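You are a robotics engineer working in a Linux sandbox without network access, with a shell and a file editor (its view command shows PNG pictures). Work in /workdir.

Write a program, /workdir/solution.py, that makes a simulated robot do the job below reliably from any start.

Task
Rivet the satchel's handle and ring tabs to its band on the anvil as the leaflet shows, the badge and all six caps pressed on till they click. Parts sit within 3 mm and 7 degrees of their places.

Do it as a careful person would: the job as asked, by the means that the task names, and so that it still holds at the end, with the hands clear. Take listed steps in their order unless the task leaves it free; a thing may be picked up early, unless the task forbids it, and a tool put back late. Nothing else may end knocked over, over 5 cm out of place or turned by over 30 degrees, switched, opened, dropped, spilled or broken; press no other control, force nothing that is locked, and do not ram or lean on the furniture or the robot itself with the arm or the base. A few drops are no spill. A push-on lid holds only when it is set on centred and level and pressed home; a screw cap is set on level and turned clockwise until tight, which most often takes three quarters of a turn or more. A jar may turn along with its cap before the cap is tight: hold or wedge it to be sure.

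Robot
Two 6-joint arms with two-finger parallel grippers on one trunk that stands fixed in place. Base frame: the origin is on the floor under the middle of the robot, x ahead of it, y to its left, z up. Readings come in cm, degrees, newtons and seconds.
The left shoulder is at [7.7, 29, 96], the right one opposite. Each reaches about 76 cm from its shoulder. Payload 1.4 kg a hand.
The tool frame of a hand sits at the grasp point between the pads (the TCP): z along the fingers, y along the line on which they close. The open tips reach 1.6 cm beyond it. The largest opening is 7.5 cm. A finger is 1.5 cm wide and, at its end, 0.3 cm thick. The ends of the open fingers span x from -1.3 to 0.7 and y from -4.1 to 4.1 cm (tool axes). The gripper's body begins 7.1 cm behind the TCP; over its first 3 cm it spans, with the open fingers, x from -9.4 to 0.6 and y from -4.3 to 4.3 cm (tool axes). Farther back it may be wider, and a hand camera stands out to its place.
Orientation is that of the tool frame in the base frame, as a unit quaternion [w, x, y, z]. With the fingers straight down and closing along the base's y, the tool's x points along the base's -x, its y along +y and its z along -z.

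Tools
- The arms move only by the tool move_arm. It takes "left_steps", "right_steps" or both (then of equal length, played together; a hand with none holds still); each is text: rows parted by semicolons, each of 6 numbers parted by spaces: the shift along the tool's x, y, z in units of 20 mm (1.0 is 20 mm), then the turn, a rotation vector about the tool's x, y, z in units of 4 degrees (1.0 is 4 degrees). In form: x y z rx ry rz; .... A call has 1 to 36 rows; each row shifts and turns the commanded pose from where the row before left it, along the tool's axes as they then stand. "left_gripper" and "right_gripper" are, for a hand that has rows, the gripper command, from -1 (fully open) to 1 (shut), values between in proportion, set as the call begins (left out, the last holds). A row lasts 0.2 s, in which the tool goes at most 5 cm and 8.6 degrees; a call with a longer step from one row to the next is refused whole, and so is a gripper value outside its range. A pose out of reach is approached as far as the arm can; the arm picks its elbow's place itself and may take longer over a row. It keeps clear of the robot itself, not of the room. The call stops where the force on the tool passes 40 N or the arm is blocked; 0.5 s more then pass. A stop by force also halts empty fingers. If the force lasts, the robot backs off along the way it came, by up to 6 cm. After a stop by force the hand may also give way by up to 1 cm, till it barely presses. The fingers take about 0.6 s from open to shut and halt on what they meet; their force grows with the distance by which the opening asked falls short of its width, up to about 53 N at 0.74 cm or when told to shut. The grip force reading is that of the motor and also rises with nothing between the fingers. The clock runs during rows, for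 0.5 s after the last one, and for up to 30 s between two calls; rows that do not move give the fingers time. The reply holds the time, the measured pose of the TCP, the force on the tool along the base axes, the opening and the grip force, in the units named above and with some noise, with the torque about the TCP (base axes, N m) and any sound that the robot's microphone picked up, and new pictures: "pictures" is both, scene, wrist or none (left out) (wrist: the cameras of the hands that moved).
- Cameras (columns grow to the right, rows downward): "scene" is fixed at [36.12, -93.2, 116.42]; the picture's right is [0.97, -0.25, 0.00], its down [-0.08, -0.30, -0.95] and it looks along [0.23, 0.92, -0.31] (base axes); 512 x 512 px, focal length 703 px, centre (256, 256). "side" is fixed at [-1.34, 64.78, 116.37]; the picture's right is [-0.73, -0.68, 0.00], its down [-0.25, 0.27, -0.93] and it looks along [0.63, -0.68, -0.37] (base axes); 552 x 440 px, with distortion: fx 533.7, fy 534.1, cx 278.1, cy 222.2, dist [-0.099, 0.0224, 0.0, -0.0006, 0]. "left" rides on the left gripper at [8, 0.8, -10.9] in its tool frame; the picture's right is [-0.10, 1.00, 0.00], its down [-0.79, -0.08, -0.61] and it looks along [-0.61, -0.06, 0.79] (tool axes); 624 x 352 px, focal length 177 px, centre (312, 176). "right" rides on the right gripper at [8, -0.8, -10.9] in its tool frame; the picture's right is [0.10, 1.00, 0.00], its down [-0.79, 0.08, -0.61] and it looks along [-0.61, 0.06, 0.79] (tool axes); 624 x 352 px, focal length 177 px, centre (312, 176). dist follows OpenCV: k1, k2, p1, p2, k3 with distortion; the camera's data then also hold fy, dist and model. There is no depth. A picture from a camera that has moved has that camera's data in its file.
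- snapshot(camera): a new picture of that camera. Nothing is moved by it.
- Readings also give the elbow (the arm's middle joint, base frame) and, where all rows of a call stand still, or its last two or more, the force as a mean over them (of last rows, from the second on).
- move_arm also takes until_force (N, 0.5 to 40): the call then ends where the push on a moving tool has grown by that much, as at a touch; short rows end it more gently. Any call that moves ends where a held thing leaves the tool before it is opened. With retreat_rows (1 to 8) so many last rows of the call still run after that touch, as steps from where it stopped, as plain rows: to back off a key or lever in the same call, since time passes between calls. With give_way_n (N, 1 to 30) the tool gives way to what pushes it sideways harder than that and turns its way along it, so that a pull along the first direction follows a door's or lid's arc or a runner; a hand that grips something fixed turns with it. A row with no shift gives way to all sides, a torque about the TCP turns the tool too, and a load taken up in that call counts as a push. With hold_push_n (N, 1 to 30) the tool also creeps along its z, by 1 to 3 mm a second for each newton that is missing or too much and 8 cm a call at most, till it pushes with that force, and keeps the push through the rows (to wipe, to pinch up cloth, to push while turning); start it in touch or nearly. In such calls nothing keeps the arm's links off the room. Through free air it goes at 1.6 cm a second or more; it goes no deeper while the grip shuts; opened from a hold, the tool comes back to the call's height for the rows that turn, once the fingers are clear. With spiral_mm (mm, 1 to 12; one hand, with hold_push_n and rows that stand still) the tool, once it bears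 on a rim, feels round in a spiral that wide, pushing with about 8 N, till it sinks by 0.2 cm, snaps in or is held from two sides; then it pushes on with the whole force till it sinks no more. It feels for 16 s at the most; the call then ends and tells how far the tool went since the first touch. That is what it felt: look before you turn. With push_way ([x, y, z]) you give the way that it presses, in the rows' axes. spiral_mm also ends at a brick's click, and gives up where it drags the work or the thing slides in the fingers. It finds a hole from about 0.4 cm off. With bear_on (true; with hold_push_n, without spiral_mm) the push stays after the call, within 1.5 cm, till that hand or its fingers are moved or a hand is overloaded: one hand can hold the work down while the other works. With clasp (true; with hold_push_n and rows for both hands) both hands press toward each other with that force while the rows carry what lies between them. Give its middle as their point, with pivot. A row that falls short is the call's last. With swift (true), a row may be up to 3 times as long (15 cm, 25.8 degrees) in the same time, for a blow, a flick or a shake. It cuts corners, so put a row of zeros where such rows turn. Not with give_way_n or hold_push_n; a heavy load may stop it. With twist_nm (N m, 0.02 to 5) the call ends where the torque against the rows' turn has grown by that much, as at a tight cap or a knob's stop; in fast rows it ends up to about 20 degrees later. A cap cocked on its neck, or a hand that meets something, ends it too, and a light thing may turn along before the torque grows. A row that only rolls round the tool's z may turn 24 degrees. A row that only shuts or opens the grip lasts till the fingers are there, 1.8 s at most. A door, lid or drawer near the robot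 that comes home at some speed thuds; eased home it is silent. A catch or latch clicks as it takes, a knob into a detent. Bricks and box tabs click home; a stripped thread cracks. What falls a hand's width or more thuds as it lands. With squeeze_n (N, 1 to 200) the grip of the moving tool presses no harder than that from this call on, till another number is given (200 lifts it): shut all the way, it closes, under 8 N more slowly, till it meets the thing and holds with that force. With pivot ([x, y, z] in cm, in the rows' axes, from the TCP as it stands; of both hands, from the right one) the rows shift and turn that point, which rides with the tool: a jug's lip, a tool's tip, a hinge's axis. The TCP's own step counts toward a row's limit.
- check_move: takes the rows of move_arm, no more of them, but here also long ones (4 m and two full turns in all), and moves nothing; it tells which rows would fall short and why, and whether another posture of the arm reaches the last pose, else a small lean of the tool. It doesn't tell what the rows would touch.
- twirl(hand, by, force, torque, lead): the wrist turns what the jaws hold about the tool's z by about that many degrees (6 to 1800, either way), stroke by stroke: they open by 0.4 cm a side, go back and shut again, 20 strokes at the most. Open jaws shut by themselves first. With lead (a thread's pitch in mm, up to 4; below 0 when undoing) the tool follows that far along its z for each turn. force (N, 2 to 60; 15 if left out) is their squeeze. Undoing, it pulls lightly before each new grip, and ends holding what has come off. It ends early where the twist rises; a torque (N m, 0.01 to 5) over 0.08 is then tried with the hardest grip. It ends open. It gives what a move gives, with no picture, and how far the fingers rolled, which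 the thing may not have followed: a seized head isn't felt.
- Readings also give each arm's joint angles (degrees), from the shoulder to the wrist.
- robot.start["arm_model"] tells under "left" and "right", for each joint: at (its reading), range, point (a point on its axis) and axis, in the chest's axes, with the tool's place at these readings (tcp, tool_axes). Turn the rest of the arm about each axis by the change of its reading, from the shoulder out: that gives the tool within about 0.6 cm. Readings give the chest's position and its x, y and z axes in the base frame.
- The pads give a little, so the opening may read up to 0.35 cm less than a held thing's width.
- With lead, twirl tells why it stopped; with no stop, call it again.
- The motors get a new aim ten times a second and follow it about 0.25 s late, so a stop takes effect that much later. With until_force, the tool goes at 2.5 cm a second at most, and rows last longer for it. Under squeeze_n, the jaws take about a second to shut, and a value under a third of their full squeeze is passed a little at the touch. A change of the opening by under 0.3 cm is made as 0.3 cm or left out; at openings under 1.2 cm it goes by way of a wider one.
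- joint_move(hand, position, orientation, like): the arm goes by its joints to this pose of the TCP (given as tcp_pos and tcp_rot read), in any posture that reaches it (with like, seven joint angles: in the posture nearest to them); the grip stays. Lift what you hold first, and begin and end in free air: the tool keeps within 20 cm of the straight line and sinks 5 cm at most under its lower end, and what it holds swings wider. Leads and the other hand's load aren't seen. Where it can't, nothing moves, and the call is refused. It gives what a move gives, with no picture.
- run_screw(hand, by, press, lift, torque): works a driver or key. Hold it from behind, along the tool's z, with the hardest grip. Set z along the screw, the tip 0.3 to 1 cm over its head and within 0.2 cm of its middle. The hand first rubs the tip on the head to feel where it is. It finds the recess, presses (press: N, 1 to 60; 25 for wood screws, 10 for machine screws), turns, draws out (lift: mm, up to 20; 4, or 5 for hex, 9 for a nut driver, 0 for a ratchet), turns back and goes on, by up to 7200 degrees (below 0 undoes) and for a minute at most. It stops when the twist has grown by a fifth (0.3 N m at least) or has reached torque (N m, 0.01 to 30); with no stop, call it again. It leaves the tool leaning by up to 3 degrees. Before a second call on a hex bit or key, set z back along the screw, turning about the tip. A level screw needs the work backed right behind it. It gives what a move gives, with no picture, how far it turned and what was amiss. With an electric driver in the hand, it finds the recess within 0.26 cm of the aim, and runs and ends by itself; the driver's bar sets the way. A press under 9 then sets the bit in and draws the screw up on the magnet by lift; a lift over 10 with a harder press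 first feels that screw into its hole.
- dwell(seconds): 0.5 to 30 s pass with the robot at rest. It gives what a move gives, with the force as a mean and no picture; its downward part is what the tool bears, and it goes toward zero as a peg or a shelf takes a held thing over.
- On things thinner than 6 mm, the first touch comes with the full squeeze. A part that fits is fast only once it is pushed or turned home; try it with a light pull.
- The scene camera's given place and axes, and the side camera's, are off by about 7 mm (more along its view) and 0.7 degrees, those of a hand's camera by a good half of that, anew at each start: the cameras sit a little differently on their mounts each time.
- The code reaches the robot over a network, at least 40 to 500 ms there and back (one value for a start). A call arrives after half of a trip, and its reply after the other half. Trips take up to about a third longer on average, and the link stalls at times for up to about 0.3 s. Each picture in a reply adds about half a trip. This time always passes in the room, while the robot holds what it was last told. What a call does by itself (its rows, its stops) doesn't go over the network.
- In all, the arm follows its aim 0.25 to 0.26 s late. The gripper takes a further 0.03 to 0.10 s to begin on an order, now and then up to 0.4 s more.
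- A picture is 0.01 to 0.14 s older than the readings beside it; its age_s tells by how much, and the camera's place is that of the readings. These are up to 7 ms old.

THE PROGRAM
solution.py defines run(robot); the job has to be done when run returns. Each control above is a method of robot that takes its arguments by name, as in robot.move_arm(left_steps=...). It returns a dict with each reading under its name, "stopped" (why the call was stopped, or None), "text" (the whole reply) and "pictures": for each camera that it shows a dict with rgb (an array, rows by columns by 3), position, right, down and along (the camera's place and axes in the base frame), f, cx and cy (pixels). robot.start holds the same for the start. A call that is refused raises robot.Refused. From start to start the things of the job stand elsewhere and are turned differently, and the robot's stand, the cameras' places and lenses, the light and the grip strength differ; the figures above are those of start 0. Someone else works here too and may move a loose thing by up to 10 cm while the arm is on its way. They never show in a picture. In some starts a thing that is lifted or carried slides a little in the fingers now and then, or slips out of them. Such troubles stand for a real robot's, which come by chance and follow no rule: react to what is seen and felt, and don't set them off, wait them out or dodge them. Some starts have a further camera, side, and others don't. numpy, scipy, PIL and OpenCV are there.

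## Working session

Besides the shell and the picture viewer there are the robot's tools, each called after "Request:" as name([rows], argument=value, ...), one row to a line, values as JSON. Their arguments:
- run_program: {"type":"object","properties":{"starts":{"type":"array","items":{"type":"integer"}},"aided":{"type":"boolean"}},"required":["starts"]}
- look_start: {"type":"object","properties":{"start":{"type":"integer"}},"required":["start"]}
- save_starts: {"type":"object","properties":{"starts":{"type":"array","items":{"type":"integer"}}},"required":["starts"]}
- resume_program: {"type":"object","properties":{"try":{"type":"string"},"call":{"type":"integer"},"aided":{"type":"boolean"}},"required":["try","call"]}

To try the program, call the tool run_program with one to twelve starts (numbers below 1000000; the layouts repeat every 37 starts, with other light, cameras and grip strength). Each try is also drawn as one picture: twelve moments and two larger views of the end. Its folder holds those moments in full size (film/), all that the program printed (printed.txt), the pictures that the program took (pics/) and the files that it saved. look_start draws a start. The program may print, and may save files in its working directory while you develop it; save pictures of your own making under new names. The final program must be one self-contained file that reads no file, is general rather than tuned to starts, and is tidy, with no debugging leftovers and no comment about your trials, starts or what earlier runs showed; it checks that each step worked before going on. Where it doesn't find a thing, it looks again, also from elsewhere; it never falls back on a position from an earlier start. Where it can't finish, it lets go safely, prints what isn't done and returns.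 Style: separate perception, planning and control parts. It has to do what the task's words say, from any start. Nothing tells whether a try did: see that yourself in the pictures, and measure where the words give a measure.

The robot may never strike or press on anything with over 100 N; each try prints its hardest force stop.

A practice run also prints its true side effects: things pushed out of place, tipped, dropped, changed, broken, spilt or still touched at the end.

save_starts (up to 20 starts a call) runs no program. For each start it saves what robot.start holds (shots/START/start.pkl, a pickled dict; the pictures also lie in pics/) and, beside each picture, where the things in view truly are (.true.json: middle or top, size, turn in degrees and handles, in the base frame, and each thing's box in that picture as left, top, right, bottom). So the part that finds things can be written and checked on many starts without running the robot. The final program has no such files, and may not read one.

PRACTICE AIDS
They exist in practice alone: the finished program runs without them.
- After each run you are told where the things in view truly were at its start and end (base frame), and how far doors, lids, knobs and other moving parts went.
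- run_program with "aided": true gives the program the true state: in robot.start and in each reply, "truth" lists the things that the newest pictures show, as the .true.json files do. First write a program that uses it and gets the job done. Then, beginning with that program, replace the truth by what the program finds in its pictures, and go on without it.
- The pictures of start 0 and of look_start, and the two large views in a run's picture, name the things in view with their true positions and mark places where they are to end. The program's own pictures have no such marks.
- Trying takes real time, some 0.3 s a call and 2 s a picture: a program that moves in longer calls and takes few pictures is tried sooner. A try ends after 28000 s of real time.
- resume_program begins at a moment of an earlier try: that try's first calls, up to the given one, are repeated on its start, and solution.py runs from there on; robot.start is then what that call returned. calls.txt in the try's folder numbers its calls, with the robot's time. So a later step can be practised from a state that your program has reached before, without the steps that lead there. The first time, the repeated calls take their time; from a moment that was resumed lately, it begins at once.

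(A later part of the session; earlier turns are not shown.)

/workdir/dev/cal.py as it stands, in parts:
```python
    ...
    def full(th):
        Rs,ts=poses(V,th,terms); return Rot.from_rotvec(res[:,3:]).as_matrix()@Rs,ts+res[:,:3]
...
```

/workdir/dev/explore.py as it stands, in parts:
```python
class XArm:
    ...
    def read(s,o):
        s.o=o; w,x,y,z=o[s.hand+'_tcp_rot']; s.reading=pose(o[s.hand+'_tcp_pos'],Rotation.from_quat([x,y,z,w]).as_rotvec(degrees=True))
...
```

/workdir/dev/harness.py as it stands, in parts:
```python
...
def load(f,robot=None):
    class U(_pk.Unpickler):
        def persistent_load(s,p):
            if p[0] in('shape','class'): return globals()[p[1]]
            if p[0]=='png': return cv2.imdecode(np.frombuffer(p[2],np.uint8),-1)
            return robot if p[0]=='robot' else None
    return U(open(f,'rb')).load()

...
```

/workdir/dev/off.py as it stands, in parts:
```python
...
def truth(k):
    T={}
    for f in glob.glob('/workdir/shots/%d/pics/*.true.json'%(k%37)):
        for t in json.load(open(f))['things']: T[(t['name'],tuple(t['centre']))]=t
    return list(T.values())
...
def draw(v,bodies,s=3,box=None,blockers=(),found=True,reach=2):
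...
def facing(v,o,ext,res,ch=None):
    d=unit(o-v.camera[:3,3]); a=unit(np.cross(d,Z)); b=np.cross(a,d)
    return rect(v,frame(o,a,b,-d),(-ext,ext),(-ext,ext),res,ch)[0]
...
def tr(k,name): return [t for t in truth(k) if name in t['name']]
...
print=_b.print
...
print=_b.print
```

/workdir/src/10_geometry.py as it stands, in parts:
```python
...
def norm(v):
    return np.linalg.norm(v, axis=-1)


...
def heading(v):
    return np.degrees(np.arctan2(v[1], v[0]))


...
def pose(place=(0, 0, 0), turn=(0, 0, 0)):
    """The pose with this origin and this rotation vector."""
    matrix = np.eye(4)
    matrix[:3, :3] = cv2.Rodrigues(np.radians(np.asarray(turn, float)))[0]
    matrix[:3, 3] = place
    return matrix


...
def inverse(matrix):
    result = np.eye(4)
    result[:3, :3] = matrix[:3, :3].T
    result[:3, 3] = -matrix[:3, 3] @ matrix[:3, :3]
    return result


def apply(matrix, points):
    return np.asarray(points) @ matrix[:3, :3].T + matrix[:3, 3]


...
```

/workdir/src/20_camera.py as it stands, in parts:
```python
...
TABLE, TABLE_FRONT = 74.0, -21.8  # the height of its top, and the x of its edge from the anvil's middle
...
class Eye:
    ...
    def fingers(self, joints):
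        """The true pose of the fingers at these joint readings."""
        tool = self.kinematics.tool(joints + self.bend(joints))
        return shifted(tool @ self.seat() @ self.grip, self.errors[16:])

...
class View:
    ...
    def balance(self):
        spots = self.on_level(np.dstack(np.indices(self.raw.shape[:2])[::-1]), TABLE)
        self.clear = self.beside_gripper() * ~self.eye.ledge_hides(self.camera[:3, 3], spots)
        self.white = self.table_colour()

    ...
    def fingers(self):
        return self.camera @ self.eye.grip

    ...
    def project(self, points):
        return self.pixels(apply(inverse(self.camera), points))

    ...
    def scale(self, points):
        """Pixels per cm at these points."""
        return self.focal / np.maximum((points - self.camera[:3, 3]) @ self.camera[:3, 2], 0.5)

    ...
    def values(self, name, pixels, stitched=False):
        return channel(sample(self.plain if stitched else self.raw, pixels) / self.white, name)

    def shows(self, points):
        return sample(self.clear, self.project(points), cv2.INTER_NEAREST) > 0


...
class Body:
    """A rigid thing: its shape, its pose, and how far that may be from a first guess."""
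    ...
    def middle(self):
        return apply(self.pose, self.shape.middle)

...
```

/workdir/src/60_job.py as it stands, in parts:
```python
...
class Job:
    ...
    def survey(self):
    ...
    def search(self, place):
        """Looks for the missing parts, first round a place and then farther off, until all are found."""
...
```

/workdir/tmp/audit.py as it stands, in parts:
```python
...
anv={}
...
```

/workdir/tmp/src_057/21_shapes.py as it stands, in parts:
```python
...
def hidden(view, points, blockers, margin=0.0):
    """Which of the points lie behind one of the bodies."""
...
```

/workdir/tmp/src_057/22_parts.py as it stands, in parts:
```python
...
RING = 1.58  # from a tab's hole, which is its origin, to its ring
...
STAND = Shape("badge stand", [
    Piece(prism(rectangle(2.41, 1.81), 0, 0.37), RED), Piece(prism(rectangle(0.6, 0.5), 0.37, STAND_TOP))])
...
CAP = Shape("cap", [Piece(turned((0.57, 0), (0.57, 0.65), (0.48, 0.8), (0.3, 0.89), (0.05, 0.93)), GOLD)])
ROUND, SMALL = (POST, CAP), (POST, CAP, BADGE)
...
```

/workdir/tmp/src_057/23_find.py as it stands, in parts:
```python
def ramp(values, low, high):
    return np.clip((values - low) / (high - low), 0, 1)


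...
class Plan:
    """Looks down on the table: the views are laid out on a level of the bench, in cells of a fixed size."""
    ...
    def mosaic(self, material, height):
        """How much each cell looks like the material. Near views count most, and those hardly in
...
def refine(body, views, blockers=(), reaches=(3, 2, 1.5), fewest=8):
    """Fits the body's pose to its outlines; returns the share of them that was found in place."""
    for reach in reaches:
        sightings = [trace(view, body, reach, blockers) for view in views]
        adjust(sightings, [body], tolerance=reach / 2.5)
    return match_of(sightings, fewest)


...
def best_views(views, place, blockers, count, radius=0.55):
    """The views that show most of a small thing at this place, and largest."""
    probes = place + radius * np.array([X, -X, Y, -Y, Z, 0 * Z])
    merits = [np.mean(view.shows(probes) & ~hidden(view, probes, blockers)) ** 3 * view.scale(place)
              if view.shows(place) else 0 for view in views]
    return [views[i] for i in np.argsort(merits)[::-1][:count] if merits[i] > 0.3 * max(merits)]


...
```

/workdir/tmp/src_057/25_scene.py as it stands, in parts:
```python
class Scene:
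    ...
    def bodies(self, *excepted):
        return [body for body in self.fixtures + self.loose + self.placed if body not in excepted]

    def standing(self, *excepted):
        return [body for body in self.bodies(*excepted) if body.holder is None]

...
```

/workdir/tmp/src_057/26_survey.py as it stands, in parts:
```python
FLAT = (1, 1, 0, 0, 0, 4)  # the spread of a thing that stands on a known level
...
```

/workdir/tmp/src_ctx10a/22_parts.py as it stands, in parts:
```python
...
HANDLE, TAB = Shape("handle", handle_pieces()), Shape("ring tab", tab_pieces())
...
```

```bash
cd /workdir; cat > tmp/f2.py <<'E'
exec(open('/workdir/dev/off.py').read())
S=load('/workdir/runs/060_start159/survey.pkl'); sc=S['sc']; V=S['V']
p=np.array([68.8,8.8,75.2]); 
Vs=sorted([v for v in V if v.shows(p)],key=lambda v:-v.scale(p))[:8]
ims=[facing(v,p,4,0.04) for v in Vs]
print([round(float(v.scale(p)),1) for v in Vs],[v.white for v in Vs])
plan=Plan(V,sc.bench,[sc.anvil])
ms=[np.dstack([cv2.resize(plan.mosaic(m,h)[160:260,200:280],None,None,4,4)[::-1]*255]*3).astype(np.uint8) for m,h in(('brown',.3),('gold',2.7),('gold',1.4))]
top=np.vstack([np.hstack(ims[:4]),np.hstack(ims[4:8])]); 
cv2.imwrite('tmp/a.png',np.hstack([top,*ms])[...,::-1])
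known=[b for b in sc.standing(*sc.fixtures) if b.top>TABLE+0.1]
for s,g in plan.search(TAB,0,10,known): 
    b=Body(TAB,g,FLAT); print(round(s,2),g[:2,3],round(heading(g[:3,0])),round(refine(b,V,sc.bodies(),(4,3,2),8+TAB.radius**2),2),b.place,heading(b.pose[:3,0]))
E
python3 tmp/f2.py
```

```text
[8.2, 8.2, 7.3, 6.7, 6.6, 6.2, 6.2, 5.9] [array([119., 125., 135.], dtype=float32), array([113., 118., 128.], dtype=float32), array([113., 118., 128.], dtype=float32), array([114. , 118. , 127.5], dtype=float32), array([120., 125., 134.], dtype=float32), array([137., 145., 155.], dtype=float32), array([124., 130., 140.], dtype=float32), array([127., 133., 142.], dtype=float32)]
0.49 [35.37 46.48] -10 0.18 [35.72 47.09 74.  ] -3.1909689510540735
0.49 [38.49 -0.9 ] 0 0.19 [38.56 -0.93 74.  ] 3.6724515441686534
0.49 [38.57 46.1 ] -180 0.3 [38.77 46.66 74.  ] -172.68030643642368
0.47 [42.29 -1.28] 170 0.2 [42.34 -1.41 74.  ] 169.92613715010415
0.44 [35.13 51.88] -10 0.14 [35.53 52.81 74.  ] -6.522589628775458
0.43 [38.73 51.9 ] -180 0.22 [38.8  52.07 74.  ] -175.2469846516835
0.43 [37.19 43.89] 110 0.26 [37.8  44.93 74.  ] 111.76416229580776
0.41 [68.83  8.5 ] 140 0.61 [69.03  8.71 74.  ] 148.22033307425332
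0.38 [37.15 49.89] 110 0.23 [37.68 50.06 74.  ] 117.74413695777231
0.34 [36.92 53.69] -100 0.22 [36.95 53.87 74.  ] -91.2952603958142
```

View /workdir/tmp/a.png

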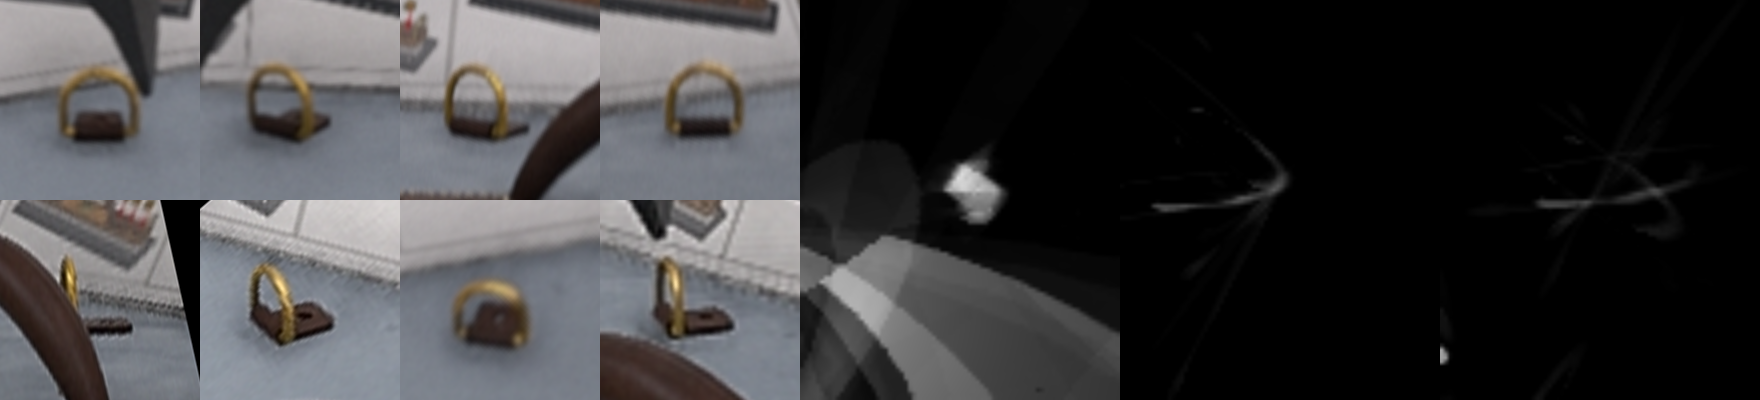

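```bash
cd /workdir; cat >> tmp/audit.py <<'E'
print()
rows=[]
for k in range(37):
    if k in anv:
        A=anv[k]; F=inverse(pose((A[0]+0.4,A[1],74),(A[2]-90)*Z))
        for t in truth(k):
            if any(n in t['name'] for n in('rivet post','rivet cap','tab','handle')): rows.append((*apply(F,t['centre']).round(1),k,t['name']))
for nm in ('rivet','tab','handle'):
    R=[r for r in rows if nm in r[4]]
    for ax in (0,1):
        R.sort(key=lambda r:r[ax]); print(nm,'xy'[ax],[(float(r[ax]),r[3]) for r in R[:4]+R[-6:]])
print([(r[3],float(r[2])) for r in rows if 'tab' in r[4] and abs(r[2]-1.5)>0.15],[(r[3],float(r[2])) for r in rows if 'handle' in r[4] and abs(r[2]-2.7)>0.15])
E
python3 tmp/audit.py | tail -8; sed -n 1,58p src/22_parts.py
```

```text
rivet x [(-21.1, 29), (-20.7, 22), (-20.7, 26), (-20.5, 26), (17.4, 32), (18.1, 24), (18.4, 16), (18.6, 23), (18.9, 36), (20.2, 21)]
rivet y [(-32.5, 34), (-32.4, 2), (-32.2, 8), (-32.0, 12), (10.0, 30), (10.6, 29), (11.0, 17), (13.0, 21), (13.3, 18), (13.5, 20)]
tab x [(-18.7, 3), (-18.2, 29), (-17.5, 24), (-17.3, 32), (17.2, 35), (17.3, 11), (17.5, 19), (17.9, 21), (19.3, 13), (22.1, 11)]
tab y [(-25.4, 4), (-24.2, 12), (-23.6, 27), (-18.7, 3), (14.6, 4), (14.7, 7), (16.2, 15), (36.2, 2), (37.4, 29), (37.5, 24)]
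handle x [(-17.6, 25), (0.4, 21), (6.2, 18), (6.8, 12), (15.1, 17), (15.1, 36), (15.8, 27), (17.1, 3), (17.6, 0), (20.6, 33)]
handle y [(-16.5, 8), (-14.0, 3), (-13.8, 20), (-12.8, 29), (3.5, 30), (4.1, 10), (4.4, 9), (4.9, 0), (5.3, 33), (8.0, 23)]
[] []


# The things of the job, each with its origin in the middle of its underside.
POST_PLACES = np.array([-12.1, -9.6, -7.5, 7.5, 9.6, 12.1])  # along the anvil
ANVIL_PLATE, ANVIL_TOP, BLOCK_TOP, RACK_TOP, STAND_TOP = 0.8, 2.6, 1.2, 2.0, 1.4
DIMPLE_DEPTH, POST_HEAD, POST_LENGTH, PIN_LENGTH = 0.2, 0.15, 1.55, 0.3
STRIP_THICKNESS, BAND_THICKNESS, FOOT_THICKNESS = 0.15, 0.3, 0.35
RING = 1.58  # from a tab's hole, which is its origin, to its ring

ANVIL = Shape("anvil", [
    Piece(prism(rectangle(14.87, 3.19, 0.1), 0, 0.6), DARK),
    Piece(prism(rectangle(14.09, 1.12), 0.6, 2.5)),
    Piece(prism(rectangle(14.09, 1.12, 0.15), 2.5), LIGHT, solid=False),
    *(Piece(prism(circle(0.36, x, y), 0.9), LIGHT, solid=False) for x in (-13.6, 13.6) for y in (-2.2, 2.2))])
BLOCK = Shape("rivet block", [Piece(prism(rectangle(6, 8, 0.2), 0, BLOCK_TOP), RED)])
RACK = Shape("rack", [
    Piece(prism(rectangle(8.9, 6.5), 0, 0.55), RED),
    *(Piece(prism(rectangle(0.45, 6.2) + (x, 0), 0.55, RACK_TOP), ANY) for x in (-5.55, 5.55))])
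STAND = Shape("badge stand", [
    Piece(prism(rectangle(2.41, 1.81), 0, 0.37), RED), Piece(prism(rectangle(0.6, 0.5), 0.37, STAND_TOP))])
STRIP = Shape("strip", [
    Piece(prism(rectangle(13.4, 1.39, 0.6), 0, STRIP_THICKNESS), ANY),
    *holes(POST_PLACES, 0.285, STRIP_THICKNESS, ANY)])
BAND = Shape("band", [
    Piece(prism(rectangle(14.2, 2.03, 1.05), 0, BAND_THICKNESS), TAN),
    *holes(POST_PLACES, 0.28, BAND_THICKNESS, DARK), *holes((-1.1, 1.1), 0.2, BAND_THICKNESS, DARK)])
BADGE = Shape("badge", [
    Piece(np.vstack([prism(circle(1, count=24) * (1.98, 0.89), 0, 0.38), prism(circle(1, count=24) * (1.7, 0.7), 0.55)])),
    Piece(prism(circle(1, count=4) * (1.33, 0.525), 0.56), DARK, solid=False),
    *(Piece(prism(circle(0.12, x, count=6), -PIN_LENGTH, 0)) for x in (-1.1, 1.1))])
# The badge's brass mirrors the band, so that its outline is of use only where nothing better shows.
OUTLINED_BADGE = Shape("badge", [Piece(BADGE.pieces[0].corners, GOLD), *BADGE.pieces[1:]])
POST = Shape("post", [
    Piece(turned((0.53, 0), (0.53, POST_HEAD)), GOLD),
    Piece(turned((0.18, 0.05), (0.18, 1.36), (0.11, POST_LENGTH)), GOLD)])
CAP = Shape("cap", [Piece(turned((0.57, 0), (0.57, 0.65), (0.48, 0.8), (0.3, 0.89), (0.05, 0.93)), GOLD)])
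ROUND, SMALL = (POST, CAP), (POST, CAP, BADGE)


def handle_pieces():
    run = np.linspace(-1, 1, 15)
    swell = np.cos(run * np.pi / 2)
    path = np.c_[6.26 * run + 0.49 * np.sin(run * np.pi), 4.46 * swell]
    feet = [Piece(prism(rectangle(2.49, 1.17, 0.6) + (x, 0), 0, FOOT_THICKNESS), BROWN) for x in (-8.09, 8.09)]
    return [*feet, *holes(POST_PLACES[1:5], 0.28, FOOT_THICKNESS, ANY), *tube(path, 0.475 + 0.385 * swell, BROWN)]


def tab_pieces():
    bow = np.radians(np.linspace(0, 180, 9))
    path = np.vstack([(1.33, 0.41), np.c_[1.33 * np.cos(bow), 1.53 + 1.3 * np.sin(bow)], (-1.33, 0.41)])
    ring = [Piece(apply(pose(RING * X, 90 * Z), piece.corners), GOLD) for piece in tube(path, [0.17] * 11, GOLD)]
    roll = Piece(apply(pose((RING, 0, 0.43), 90 * X), prism(circle(0.43), -1, 1)), BROWN)
    plate = Piece(prism(rectangle(1.26, 1.0, 0.4) + (0.34, 0), 0, FOOT_THICKNESS), BROWN)
    return [plate, *holes([0], 0.28, FOOT_THICKNESS, ANY), roll, *ring]


TALL = HANDLE, TAB = Shape("handle", handle_pieces()), Shape("ring tab", tab_pieces())
```

```bash
cd /workdir; cat > tmp/f3.py <<'E'
exec(open('/workdir/dev/off.py').read())
import sys,time
from multiprocessing import Pool
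bow=np.radians(np.linspace(0,180,9)); ARC=np.c_[np.full(9,RING),1.33*np.cos(bow),1.53+1.3*np.sin(bow)]
def ringgold(b,V,bl):
    P=apply(b.pose,ARC); tot=n=0
    for v in V:
        ok=v.shows(P)&~hidden(v,P,bl)
        g=np.max([v.values('gold',v.project(P)+d) for d in ((0,0),(1,0),(-1,0),(0,1),(0,-1))],0)
        tot+=np.sum(ramp(g,0.05,0.2)*ok); n+=ok.sum()
    return tot/max(n,9)
def one(d):
    S=load(d+'/survey.pkl'); sc=S['sc']; V=S['V']; k=int(d.split('start')[1])
    for v in V: v.balance()
    T=np.array([t['centre'][:2] for t in tr(k,'tab')]).reshape(-1,2)
    sc.loose=[b for b in sc.loose if b.shape is not TAB and b.shape not in ROUND]
    plan=Plan(V,sc.bench,[sc.anvil]); o=[]
    known=[b for b in sc.standing(*[f for f in sc.fixtures if f.shape is not STAND]) if b.top>TABLE+0.1]
    t0=time.time()
    for i,(s,g) in enumerate(plan.search(TAB,0,10,known)):
        b=Body(TAB,g,FLAT); W=best_views(V,g[:3,3]+Z,sc.bodies(),8,1.3)
        m=refine(b,W,sc.bodies(),(4,3,2),8+TAB.radius**2) if W else 0
        true=len(T) and norm(T-b.middle[:2]).min()<1.6
        r=ringgold(b,W,sc.bodies())
        if true or s+m>0.85 or r>0.4: o.append('%s#%d %s s%.2f m%.2f r%.2f'%('T' if true else 'x',i,apply(inverse(sc.bench),b.place)[:2].round(),s,m,r))
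    return d.split('/')[-1]+': '+' | '.join(o)+' %.0fs'%(time.time()-t0)
with Pool(2) as p:
    for l in p.imap(one,[d for a in sys.argv[1:] for d in sorted(glob.glob('/workdir/runs/'+a)) if glob.glob(d+'/survey.pkl')]): print(l,flush=True)
E
timeout 550 python3 tmp/f3.py '060*' '057*' '05[0-3]*' '049*' 2>&1 | cut -c1-260
```

```text
060_start159: x#0 [-11.  42.] s0.49 m0.15 r0.74 | x#1 [-8. 42.] s0.49 m0.33 r0.89 | x#2 [-11.  48.] s0.44 m0.17 r0.70 | x#3 [-8. 48.] s0.43 m0.22 r0.83 | x#4 [-9. 40.] s0.43 m0.26 r0.86 | T#5 [22.  4.] s0.41 m0.66 r0.65 | x#6 [-9. 46.] s0.38 m0.20 r0.74 | x#7 
060_start162: T#0 [-14. -11.] s0.96 m0.86 r1.00 | T#1 [-10.  -3.] s0.80 m0.84 r0.88 | x#2 [-11.  43.] s0.51 m0.21 r0.77 | x#3 [-8. 42.] s0.51 m0.36 r0.89 | x#4 [-16.  -9.] s0.44 m0.44 r0.96 | x#5 [-8. 40.] s0.42 m0.22 r0.92 | x#6 [-11.  49.] s0.41 m0.19 r0.58 
060_start169: T#0 [-17. -10.] s0.88 m0.83 r0.98 | T#1 [18.  3.] s0.80 m0.86 r0.99 | x#2 [-16. -13.] s0.48 m0.50 r0.95 | T#3 [20.  6.] s0.45 m0.64 r0.98 | x#4 [-10.  49.] s0.44 m0.24 r0.62 | x#5 [-8. 42.] s0.44 m0.23 r0.89 | x#6 [-8. 48.] s0.44 m0.26 r0.90 | x#
060_start182: T#0 [ 8. -4.] s0.81 m0.83 r0.84 | T#1 [13.  3.] s0.76 m0.85 r0.88 | x#2 [-10.  43.] s0.48 m0.26 r0.73 | x#3 [-8. 42.] s0.47 m0.28 r0.94 | x#4 [-8. 48.] s0.43 m0.23 r0.83 | x#5 [-9. 41.] s0.43 m0.20 r0.76 | x#6 [-10.  48.] s0.43 m0.28 r0.62 | x#8 
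057_start116: T#0 [-14.   3.] s0.87 m0.85 r0.98 | T#1 [ 6. -4.] s0.70 m0.81 r0.89 | x#2 [-11.  43.] s0.49 m0.15 r0.85 | x#3 [-8. 41.] s0.48 m0.20 r0.96 | x#4 [-8. 46.] s0.40 m0.19 r0.89 | x#5 [-11.  48.] s0.40 m0.18 r0.88 | x#6 [-17.   4.] s0.40 m0.38 r0.89 | 
057_start143: T#0 [-18.  13.] s0.95 m0.88 r1.00 | T#1 [16. -0.] s0.51 m0.76 r0.88 | x#2 [-18.  10.] s0.45 m0.49 r0.96 | x#3 [-8. 42.] s0.45 m0.26 r0.89 | x#4 [-10.  43.] s0.45 m0.19 r0.82 | x#5 [-8. 40.] s0.41 m0.18 r0.85 | x#6 [-11.  41.] s0.40 m0.18 r0.96 | 
057_start144: T#0 [-14.   9.] s0.93 m0.86 r0.97 | T#1 [-6. 10.] s0.79 m0.85 r0.93 | x#2 [-8. 42.] s0.48 m0.27 r0.93 | x#3 [-11.  42.] s0.47 m0.16 r0.91 | x#4 [-15.   6.] s0.43 m0.45 r0.96 | x#5 [-8. 48.] s0.43 m0.31 r0.80 | x#6 [-10.  49.] s0.43 m0.17 r0.67 | 
050_start60: T#0 [-17. -15.] s0.74 m0.81 r0.92 | T#1 [ 15. -12.] s0.70 m0.87 r0.96 | x#2 [-11.  42.] s0.44 m0.22 r0.97 | x#3 [-8. 42.] s0.43 m0.26 r0.83 | x#4 [-9. 40.] s0.41 m0.17 r0.76 | x#5 [-8. 48.] s0.40 m0.26 r0.71 | x#6 [-10.  49.] s0.40 m0.23 r0.75 | x
050_start61: T#0 [-16.  10.] s1.02 m0.83 r0.99 | T#1 [ 2. 38.] s0.67 m0.76 r0.70 | x#2 [-20.  10.] s0.53 m0.42 r0.95 | x#3 [-11.  42.] s0.49 m0.16 r0.80 | x#4 [-8. 42.] s0.49 m0.24 r0.87 | x#5 [-11.  45.] s0.44 m0.19 r0.77 | x#6 [-8. 46.] s0.44 m0.19 r0.68 | x
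050_start63: T#0 [-9.  9.] s0.96 m0.91 r0.99 | T#1 [-8.  0.] s0.76 m0.92 r0.93 | x#2 [-11.  42.] s0.47 m0.28 r0.81 | x#3 [-8. 42.] s0.47 m0.29 r0.83 | x#4 [-6.  9.] s0.43 m0.52 r0.98 | x#5 [-8. 40.] s0.39 m0.18 r0.77 | x#6 [-8. 48.] s0.38 m0.33 r0.67 | x#7 [-1
050_start64: T#0 [-17. -23.] s0.91 m0.88 r0.84 | T#1 [-17. -11.] s0.88 m0.85 r0.94 | x#2 [-8. 41.] s0.45 m0.26 r0.92 | x#3 [-10.  43.] s0.45 m0.24 r0.92 | x#4 [-11.  49.] s0.44 m0.20 r0.55 | x#5 [-8. 48.] s0.43 m0.27 r0.78 | x#6 [-20. -12.] s0.41 m0.29 r0.86 |
051_start66: T#0 [-18.  -5.] s0.81 m0.84 r1.00 | T#1 [ 2. 37.] s0.72 m0.84 r0.76 | x#2 [-11.  43.] s0.51 m0.18 r0.74 | x#3 [-8. 42.] s0.50 m0.34 r0.88 | x#4 [-11.  40.] s0.46 m0.23 r0.92 | x#5 [-8. 46.] s0.45 m0.30 r0.83 | x#6 [-10.  47.] s0.44 m0.21 r0.86 | x
051_start67: T#0 [-15.   7.] s0.91 m0.84 r0.96 | T#1 [-13.  13.] s0.83 m0.85 r0.90 | x#2 [-10.  43.] s0.52 m0.23 r0.78 | x#3 [-8. 42.] s0.52 m0.26 r0.90 | x#4 [-13.   5.] s0.44 m0.36 r1.00 | x#5 [-11.  45.] s0.44 m0.16 r0.86 | x#6 [-8. 45.] s0.43 m0.25 r0.82 |
052_start69: T#0 [-18.  13.] s0.88 m0.82 r0.94 | T#1 [16. -0.] s0.48 m0.78 r0.86 | x#2 [-8. 42.] s0.46 m0.36 r0.86 | x#3 [-11.  42.] s0.46 m0.16 r0.85 | x#4 [-8. 45.] s0.42 m0.21 r0.80 | x#5 [-11.  45.] s0.41 m0.13 r0.88 | x#6 [-8. 41.] s0.39 m0.11 r0.91 | x#7
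052_start70: T#0 [-13.   9.] s0.88 m0.86 r0.98 | T#1 [-6. 10.] s0.79 m0.85 r0.88 | x#2 [-8. 42.] s0.49 m0.34 r0.96 | x#3 [-11.  42.] s0.48 m0.20 r0.96 | x#4 [-15.   6.] s0.46 m0.51 r0.94 | x#5 [-8. 47.] s0.44 m0.17 r0.79 | x#6 [-11.  48.] s0.43 m0.22 r0.76 | x
052_start71: T#0 [ 8. -4.] s0.76 m0.86 r0.91 | T#1 [12.  3.] s0.76 m0.86 r0.79 | x#2 [-10.  49.] s0.48 m0.22 r0.61 | x#3 [-8. 48.] s0.47 m0.29 r0.81 | x#4 [-10.  43.] s0.47 m0.28 r0.71 | x#5 [-7. 41.] s0.47 m0.34 r0.76 | x#6 [-9. 45.] s0.43 m0.15 r0.62 | x#7 [
052_start72: T#0 [6. 9.] s0.87 m0.89 r0.99 | T#1 [ 17. -15.] s0.61 m0.40 r0.81 | x#2 [-7. 42.] s0.44 m0.18 r0.84 | x#3 [-10.  42.] s0.44 m0.21 r0.84 | x#4 [-8. 48.] s0.43 m0.30 r0.90 | x#5 [-11.  49.] s0.43 m0.21 r0.62 | T#6 [9. 9.] s0.42 m0.55 r1.00 | x#7 [-9
052_start73: T#0 [-14.  10.] s0.88 m0.85 r0.97 | T#1 [-16. -16.] s0.68 m0.88 r0.90 | x#2 [-11.  12.] s0.48 m0.49 r0.97 | x#3 [-8. 42.] s0.48 m0.27 r0.92 | x#4 [-11.  41.] s0.48 m0.20 r0.92 | x#5 [-10.  43.] s0.41 m0.29 r0.64 | x#6 [-8. 48.] s0.40 m0.25 r0.72 |
052_start74: T#0 [5. 6.] s0.95 m0.86 r0.97 | T#1 [-12.  14.] s0.72 m0.84 r0.96 | x#2 [-11.  42.] s0.46 m0.21 r0.95 | x#3 [5. 9.] s0.45 m0.51 r0.97 | x#4 [-8. 42.] s0.44 m0.25 r0.94 | x#5 [-9. 40.] s0.41 m0.19 r0.78 | x#6 [-10.  49.] s0.41 m0.17 r0.54 | x#7 [-8
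053_start106: T#0 [-18.  13.] s0.91 m0.84 r0.95 | T#1 [16. -0.] s0.47 m0.87 r0.93 | x#2 [-8. 42.] s0.46 m0.34 r0.85 | x#3 [-11.  43.] s0.45 m0.17 r0.69 | T#4 [-17.  10.] s0.42 m0.23 r0.58 | x#5 [-11.  47.] s0.39 m0.17 r0.82 | x#6 [-8. 46.] s0.39 m0.18 r0.73 | 
053_start107: T#0 [-14.   9.] s0.92 m0.87 r0.97 | T#1 [-6. 10.] s0.86 m0.89 r0.94 | x#2 [-8. 42.] s0.45 m0.30 r0.93 | x#3 [-11.  42.] s0.45 m0.23 r0.95 | x#4 [-15.   6.] s0.43 m0.50 r0.98 | x#5 [-10.  49.] s0.42 m0.23 r0.73 | x#6 [-8. 49.] s0.42 m0.25 r0.70 | 
053_start108: T#0 [13.  3.] s0.76 m0.88 r0.82 | T#1 [ 8. -4.] s0.75 m0.81 r0.82 | x#2 [-10.  49.] s0.46 m0.22 r0.72 | x#3 [-8. 48.] s0.46 m0.27 r0.90 | x#4 [-10.  43.] s0.45 m0.24 r0.87 | x#5 [-8. 42.] s0.44 m0.25 r0.88 | x#6 [-9. 40.] s0.40 m0.16 r0.73 | x#7 
053_start110: T#0 [-14.  10.] s0.92 m0.85 r1.00 | T#1 [-16. -16.] s0.72 m0.87 r0.99 | T#2 [-11.  12.] s0.49 m0.47 r0.99 | x#3 [-11.  42.] s0.48 m0.23 r0.77 | x#4 [-8. 43.] s0.47 m0.31 r0.80 | x#5 [-11.  47.] s0.44 m0.21 r0.78 | x#6 [-8. 46.] s0.43 m0.20 r0.78 
049_start119: T#0 [-11.   5.] s0.89 m0.88 r0.92 | T#1 [-11.  12.] s0.83 m0.81 r0.94 | x#2 [-11.  43.] s0.43 m0.23 r0.67 | x#3 [-8. 43.] s0.42 m0.31 r0.80 | x#4 [-11.  47.] s0.39 m0.22 r0.74 | T#5 [-9.  2.] s0.38 m0.37 r0.99 | x#6 [-11.  15.] s0.38 m0.44 r0.91 
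049_start123: T#0 [-17. -25.] s0.88 m0.85 r1.00 | T#1 [-10.   5.] s0.54 m0.55 r0.75 | x#2 [-11.  43.] s0.44 m0.22 r0.72 | x#3 [-19. -23.] s0.43 m0.40 r1.00 | x#4 [-8. 42.] s0.43 m0.33 r0.81 | x#5 [-11.  47.] s0.41 m0.16 r0.76 | x#6 [-8. 46.] s0.41 m0.24 r0.77 
049_start136: T#0 [9. 0.] s0.86 m0.83 r0.94 | T#1 [-9.  7.] s0.60 m0.88 r0.89 | x#2 [11. -2.] s0.47 m0.51 r1.00 | x#3 [-9. 40.] s0.41 m0.17 r0.88 | x#4 [-11.  41.] s0.40 m0.19 r0.81 | x#7 [-12.  47.] s0.35 m0.18 r0.73 | x#8 [11.  1.] s0.34 m0.14 r0.55 | x#9 [-
049_start76: T#0 [-17.  -7.] s0.89 m0.82 r1.00 | T#1 [-3. 36.] s0.67 m0.81 r0.93 | x#2 [-11.  43.] s0.51 m0.19 r0.74 | x#3 [-8. 42.] s0.50 m0.34 r0.76 | x#4 [-20.  -8.] s0.44 m0.47 r0.99 | x#5 [-9. 40.] s0.43 m0.26 r0.85 | x#6 [-11.  49.] s0.42 m0.16 r0.51 | x
049_start79: T#0 [-14.   3.] s0.81 m0.83 r1.00 | T#1 [ 6. -4.] s0.70 m0.88 r1.00 | x#2 [-11.  43.] s0.50 m0.21 r0.64 | x#3 [-8. 42.] s0.50 m0.38 r0.88 | x#4 [-10.  48.] s0.46 m0.21 r0.89 | x#5 [-17.   4.] s0.46 m0.37 r0.98 | x#6 [-8. 46.] s0.45 m0.22 r0.83 | x
049_start85: T#0 [22.  4.] s0.67 m0.80 r1.00 | T#1 [ 17. -10.] s0.58 m0.82 r0.82 | x#2 [-10.  43.] s0.52 m0.21 r0.71 | x#3 [-8. 42.] s0.51 m0.32 r0.95 | x#4 [-9. 41.] s0.43 m0.30 r0.86 | x#5 [-8. 48.] s0.42 m0.32 r0.76 | x#6 [-11.  49.] s0.41 m0.19 r0.66 | x#7
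```

```bash
cd /workdir; ls runs/060_start162/v | tail -32 | tr '\n' ' '; cat > tmp/f4.py <<'E'
exec(open('/workdir/dev/off.py').read())
ims=[]
for n in (600,630,727,752,773):
    fs=glob.glob('/workdir/runs/060_start162/v/%04d.pkl'%n) or glob.glob('/workdir/runs/060_start162/v/%04d.pkl'%(n+1))
    if not fs: continue
    S=load(fs[0]); v=S['v']; sc=S['sc']; b=[b for b in sc.loose if b.shape is CAP]
    print(n,v.fingers[:3,3],v.slack,v.white,[x.place for x in b])
    ims.append(cv2.resize(draw(v,sc.bodies(),2),None,None,.6,.6,cv2.INTER_AREA))
ims+= [0*ims[0]]*(6-len(ims))
cv2.imwrite('tmp/a.png',np.vstack([np.hstack(ims[i:i+2]) for i in (0,2,4)])[...,::-1])
E
python3 tmp/f4.py
```

```text
0692.pkl 0696.pkl 0698.pkl 0712.pkl 0715.pkl 0718.pkl 0720.pkl 0722.pkl 0724.pkl 0728.pkl 0730.pkl 0736.pkl 0739.pkl 0742.pkl 0744.pkl 0746.pkl 0748.pkl 0752.pkl 0756.pkl 0758.pkl 0761.pkl 0764.pkl 0766.pkl 0769.pkl 0773.pkl 0777.pkl 0779.pkl 0781.pkl 0783.pkl 0785.pkl 0788.pkl 0792.pkl 600 [68.63 -0.3  78.65] [ 0.08 -0.01 -0.01  0.01 -0.07  0.01] [116. 114. 111.] [array([69.25,  0.37, 73.99])]
630 [68.74 -0.38 79.24] [-0.04  0.05  0.06  0.02  0.07 -0.06] [112. 110. 106.] [array([69.27,  0.26, 73.97])]
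727 [68.44  0.13 78.7 ] [ 0.01 -0.   -0.    0.   -0.01  0.  ] [111. 108. 105.] [array([69.45,  0.26, 73.98])]
752 [68.7  -0.11 78.89] [-0.01 -0.   -0.01 -0.01  0.    0.01] [117. 115. 111.] [array([69.3 ,  0.29, 74.01])]
773 [69.26 -0.39 80.14] [-0.03  0.05  0.07  0.03  0.07 -0.07] [113. 110. 107.] [array([69.32,  0.28, 73.99])]
```

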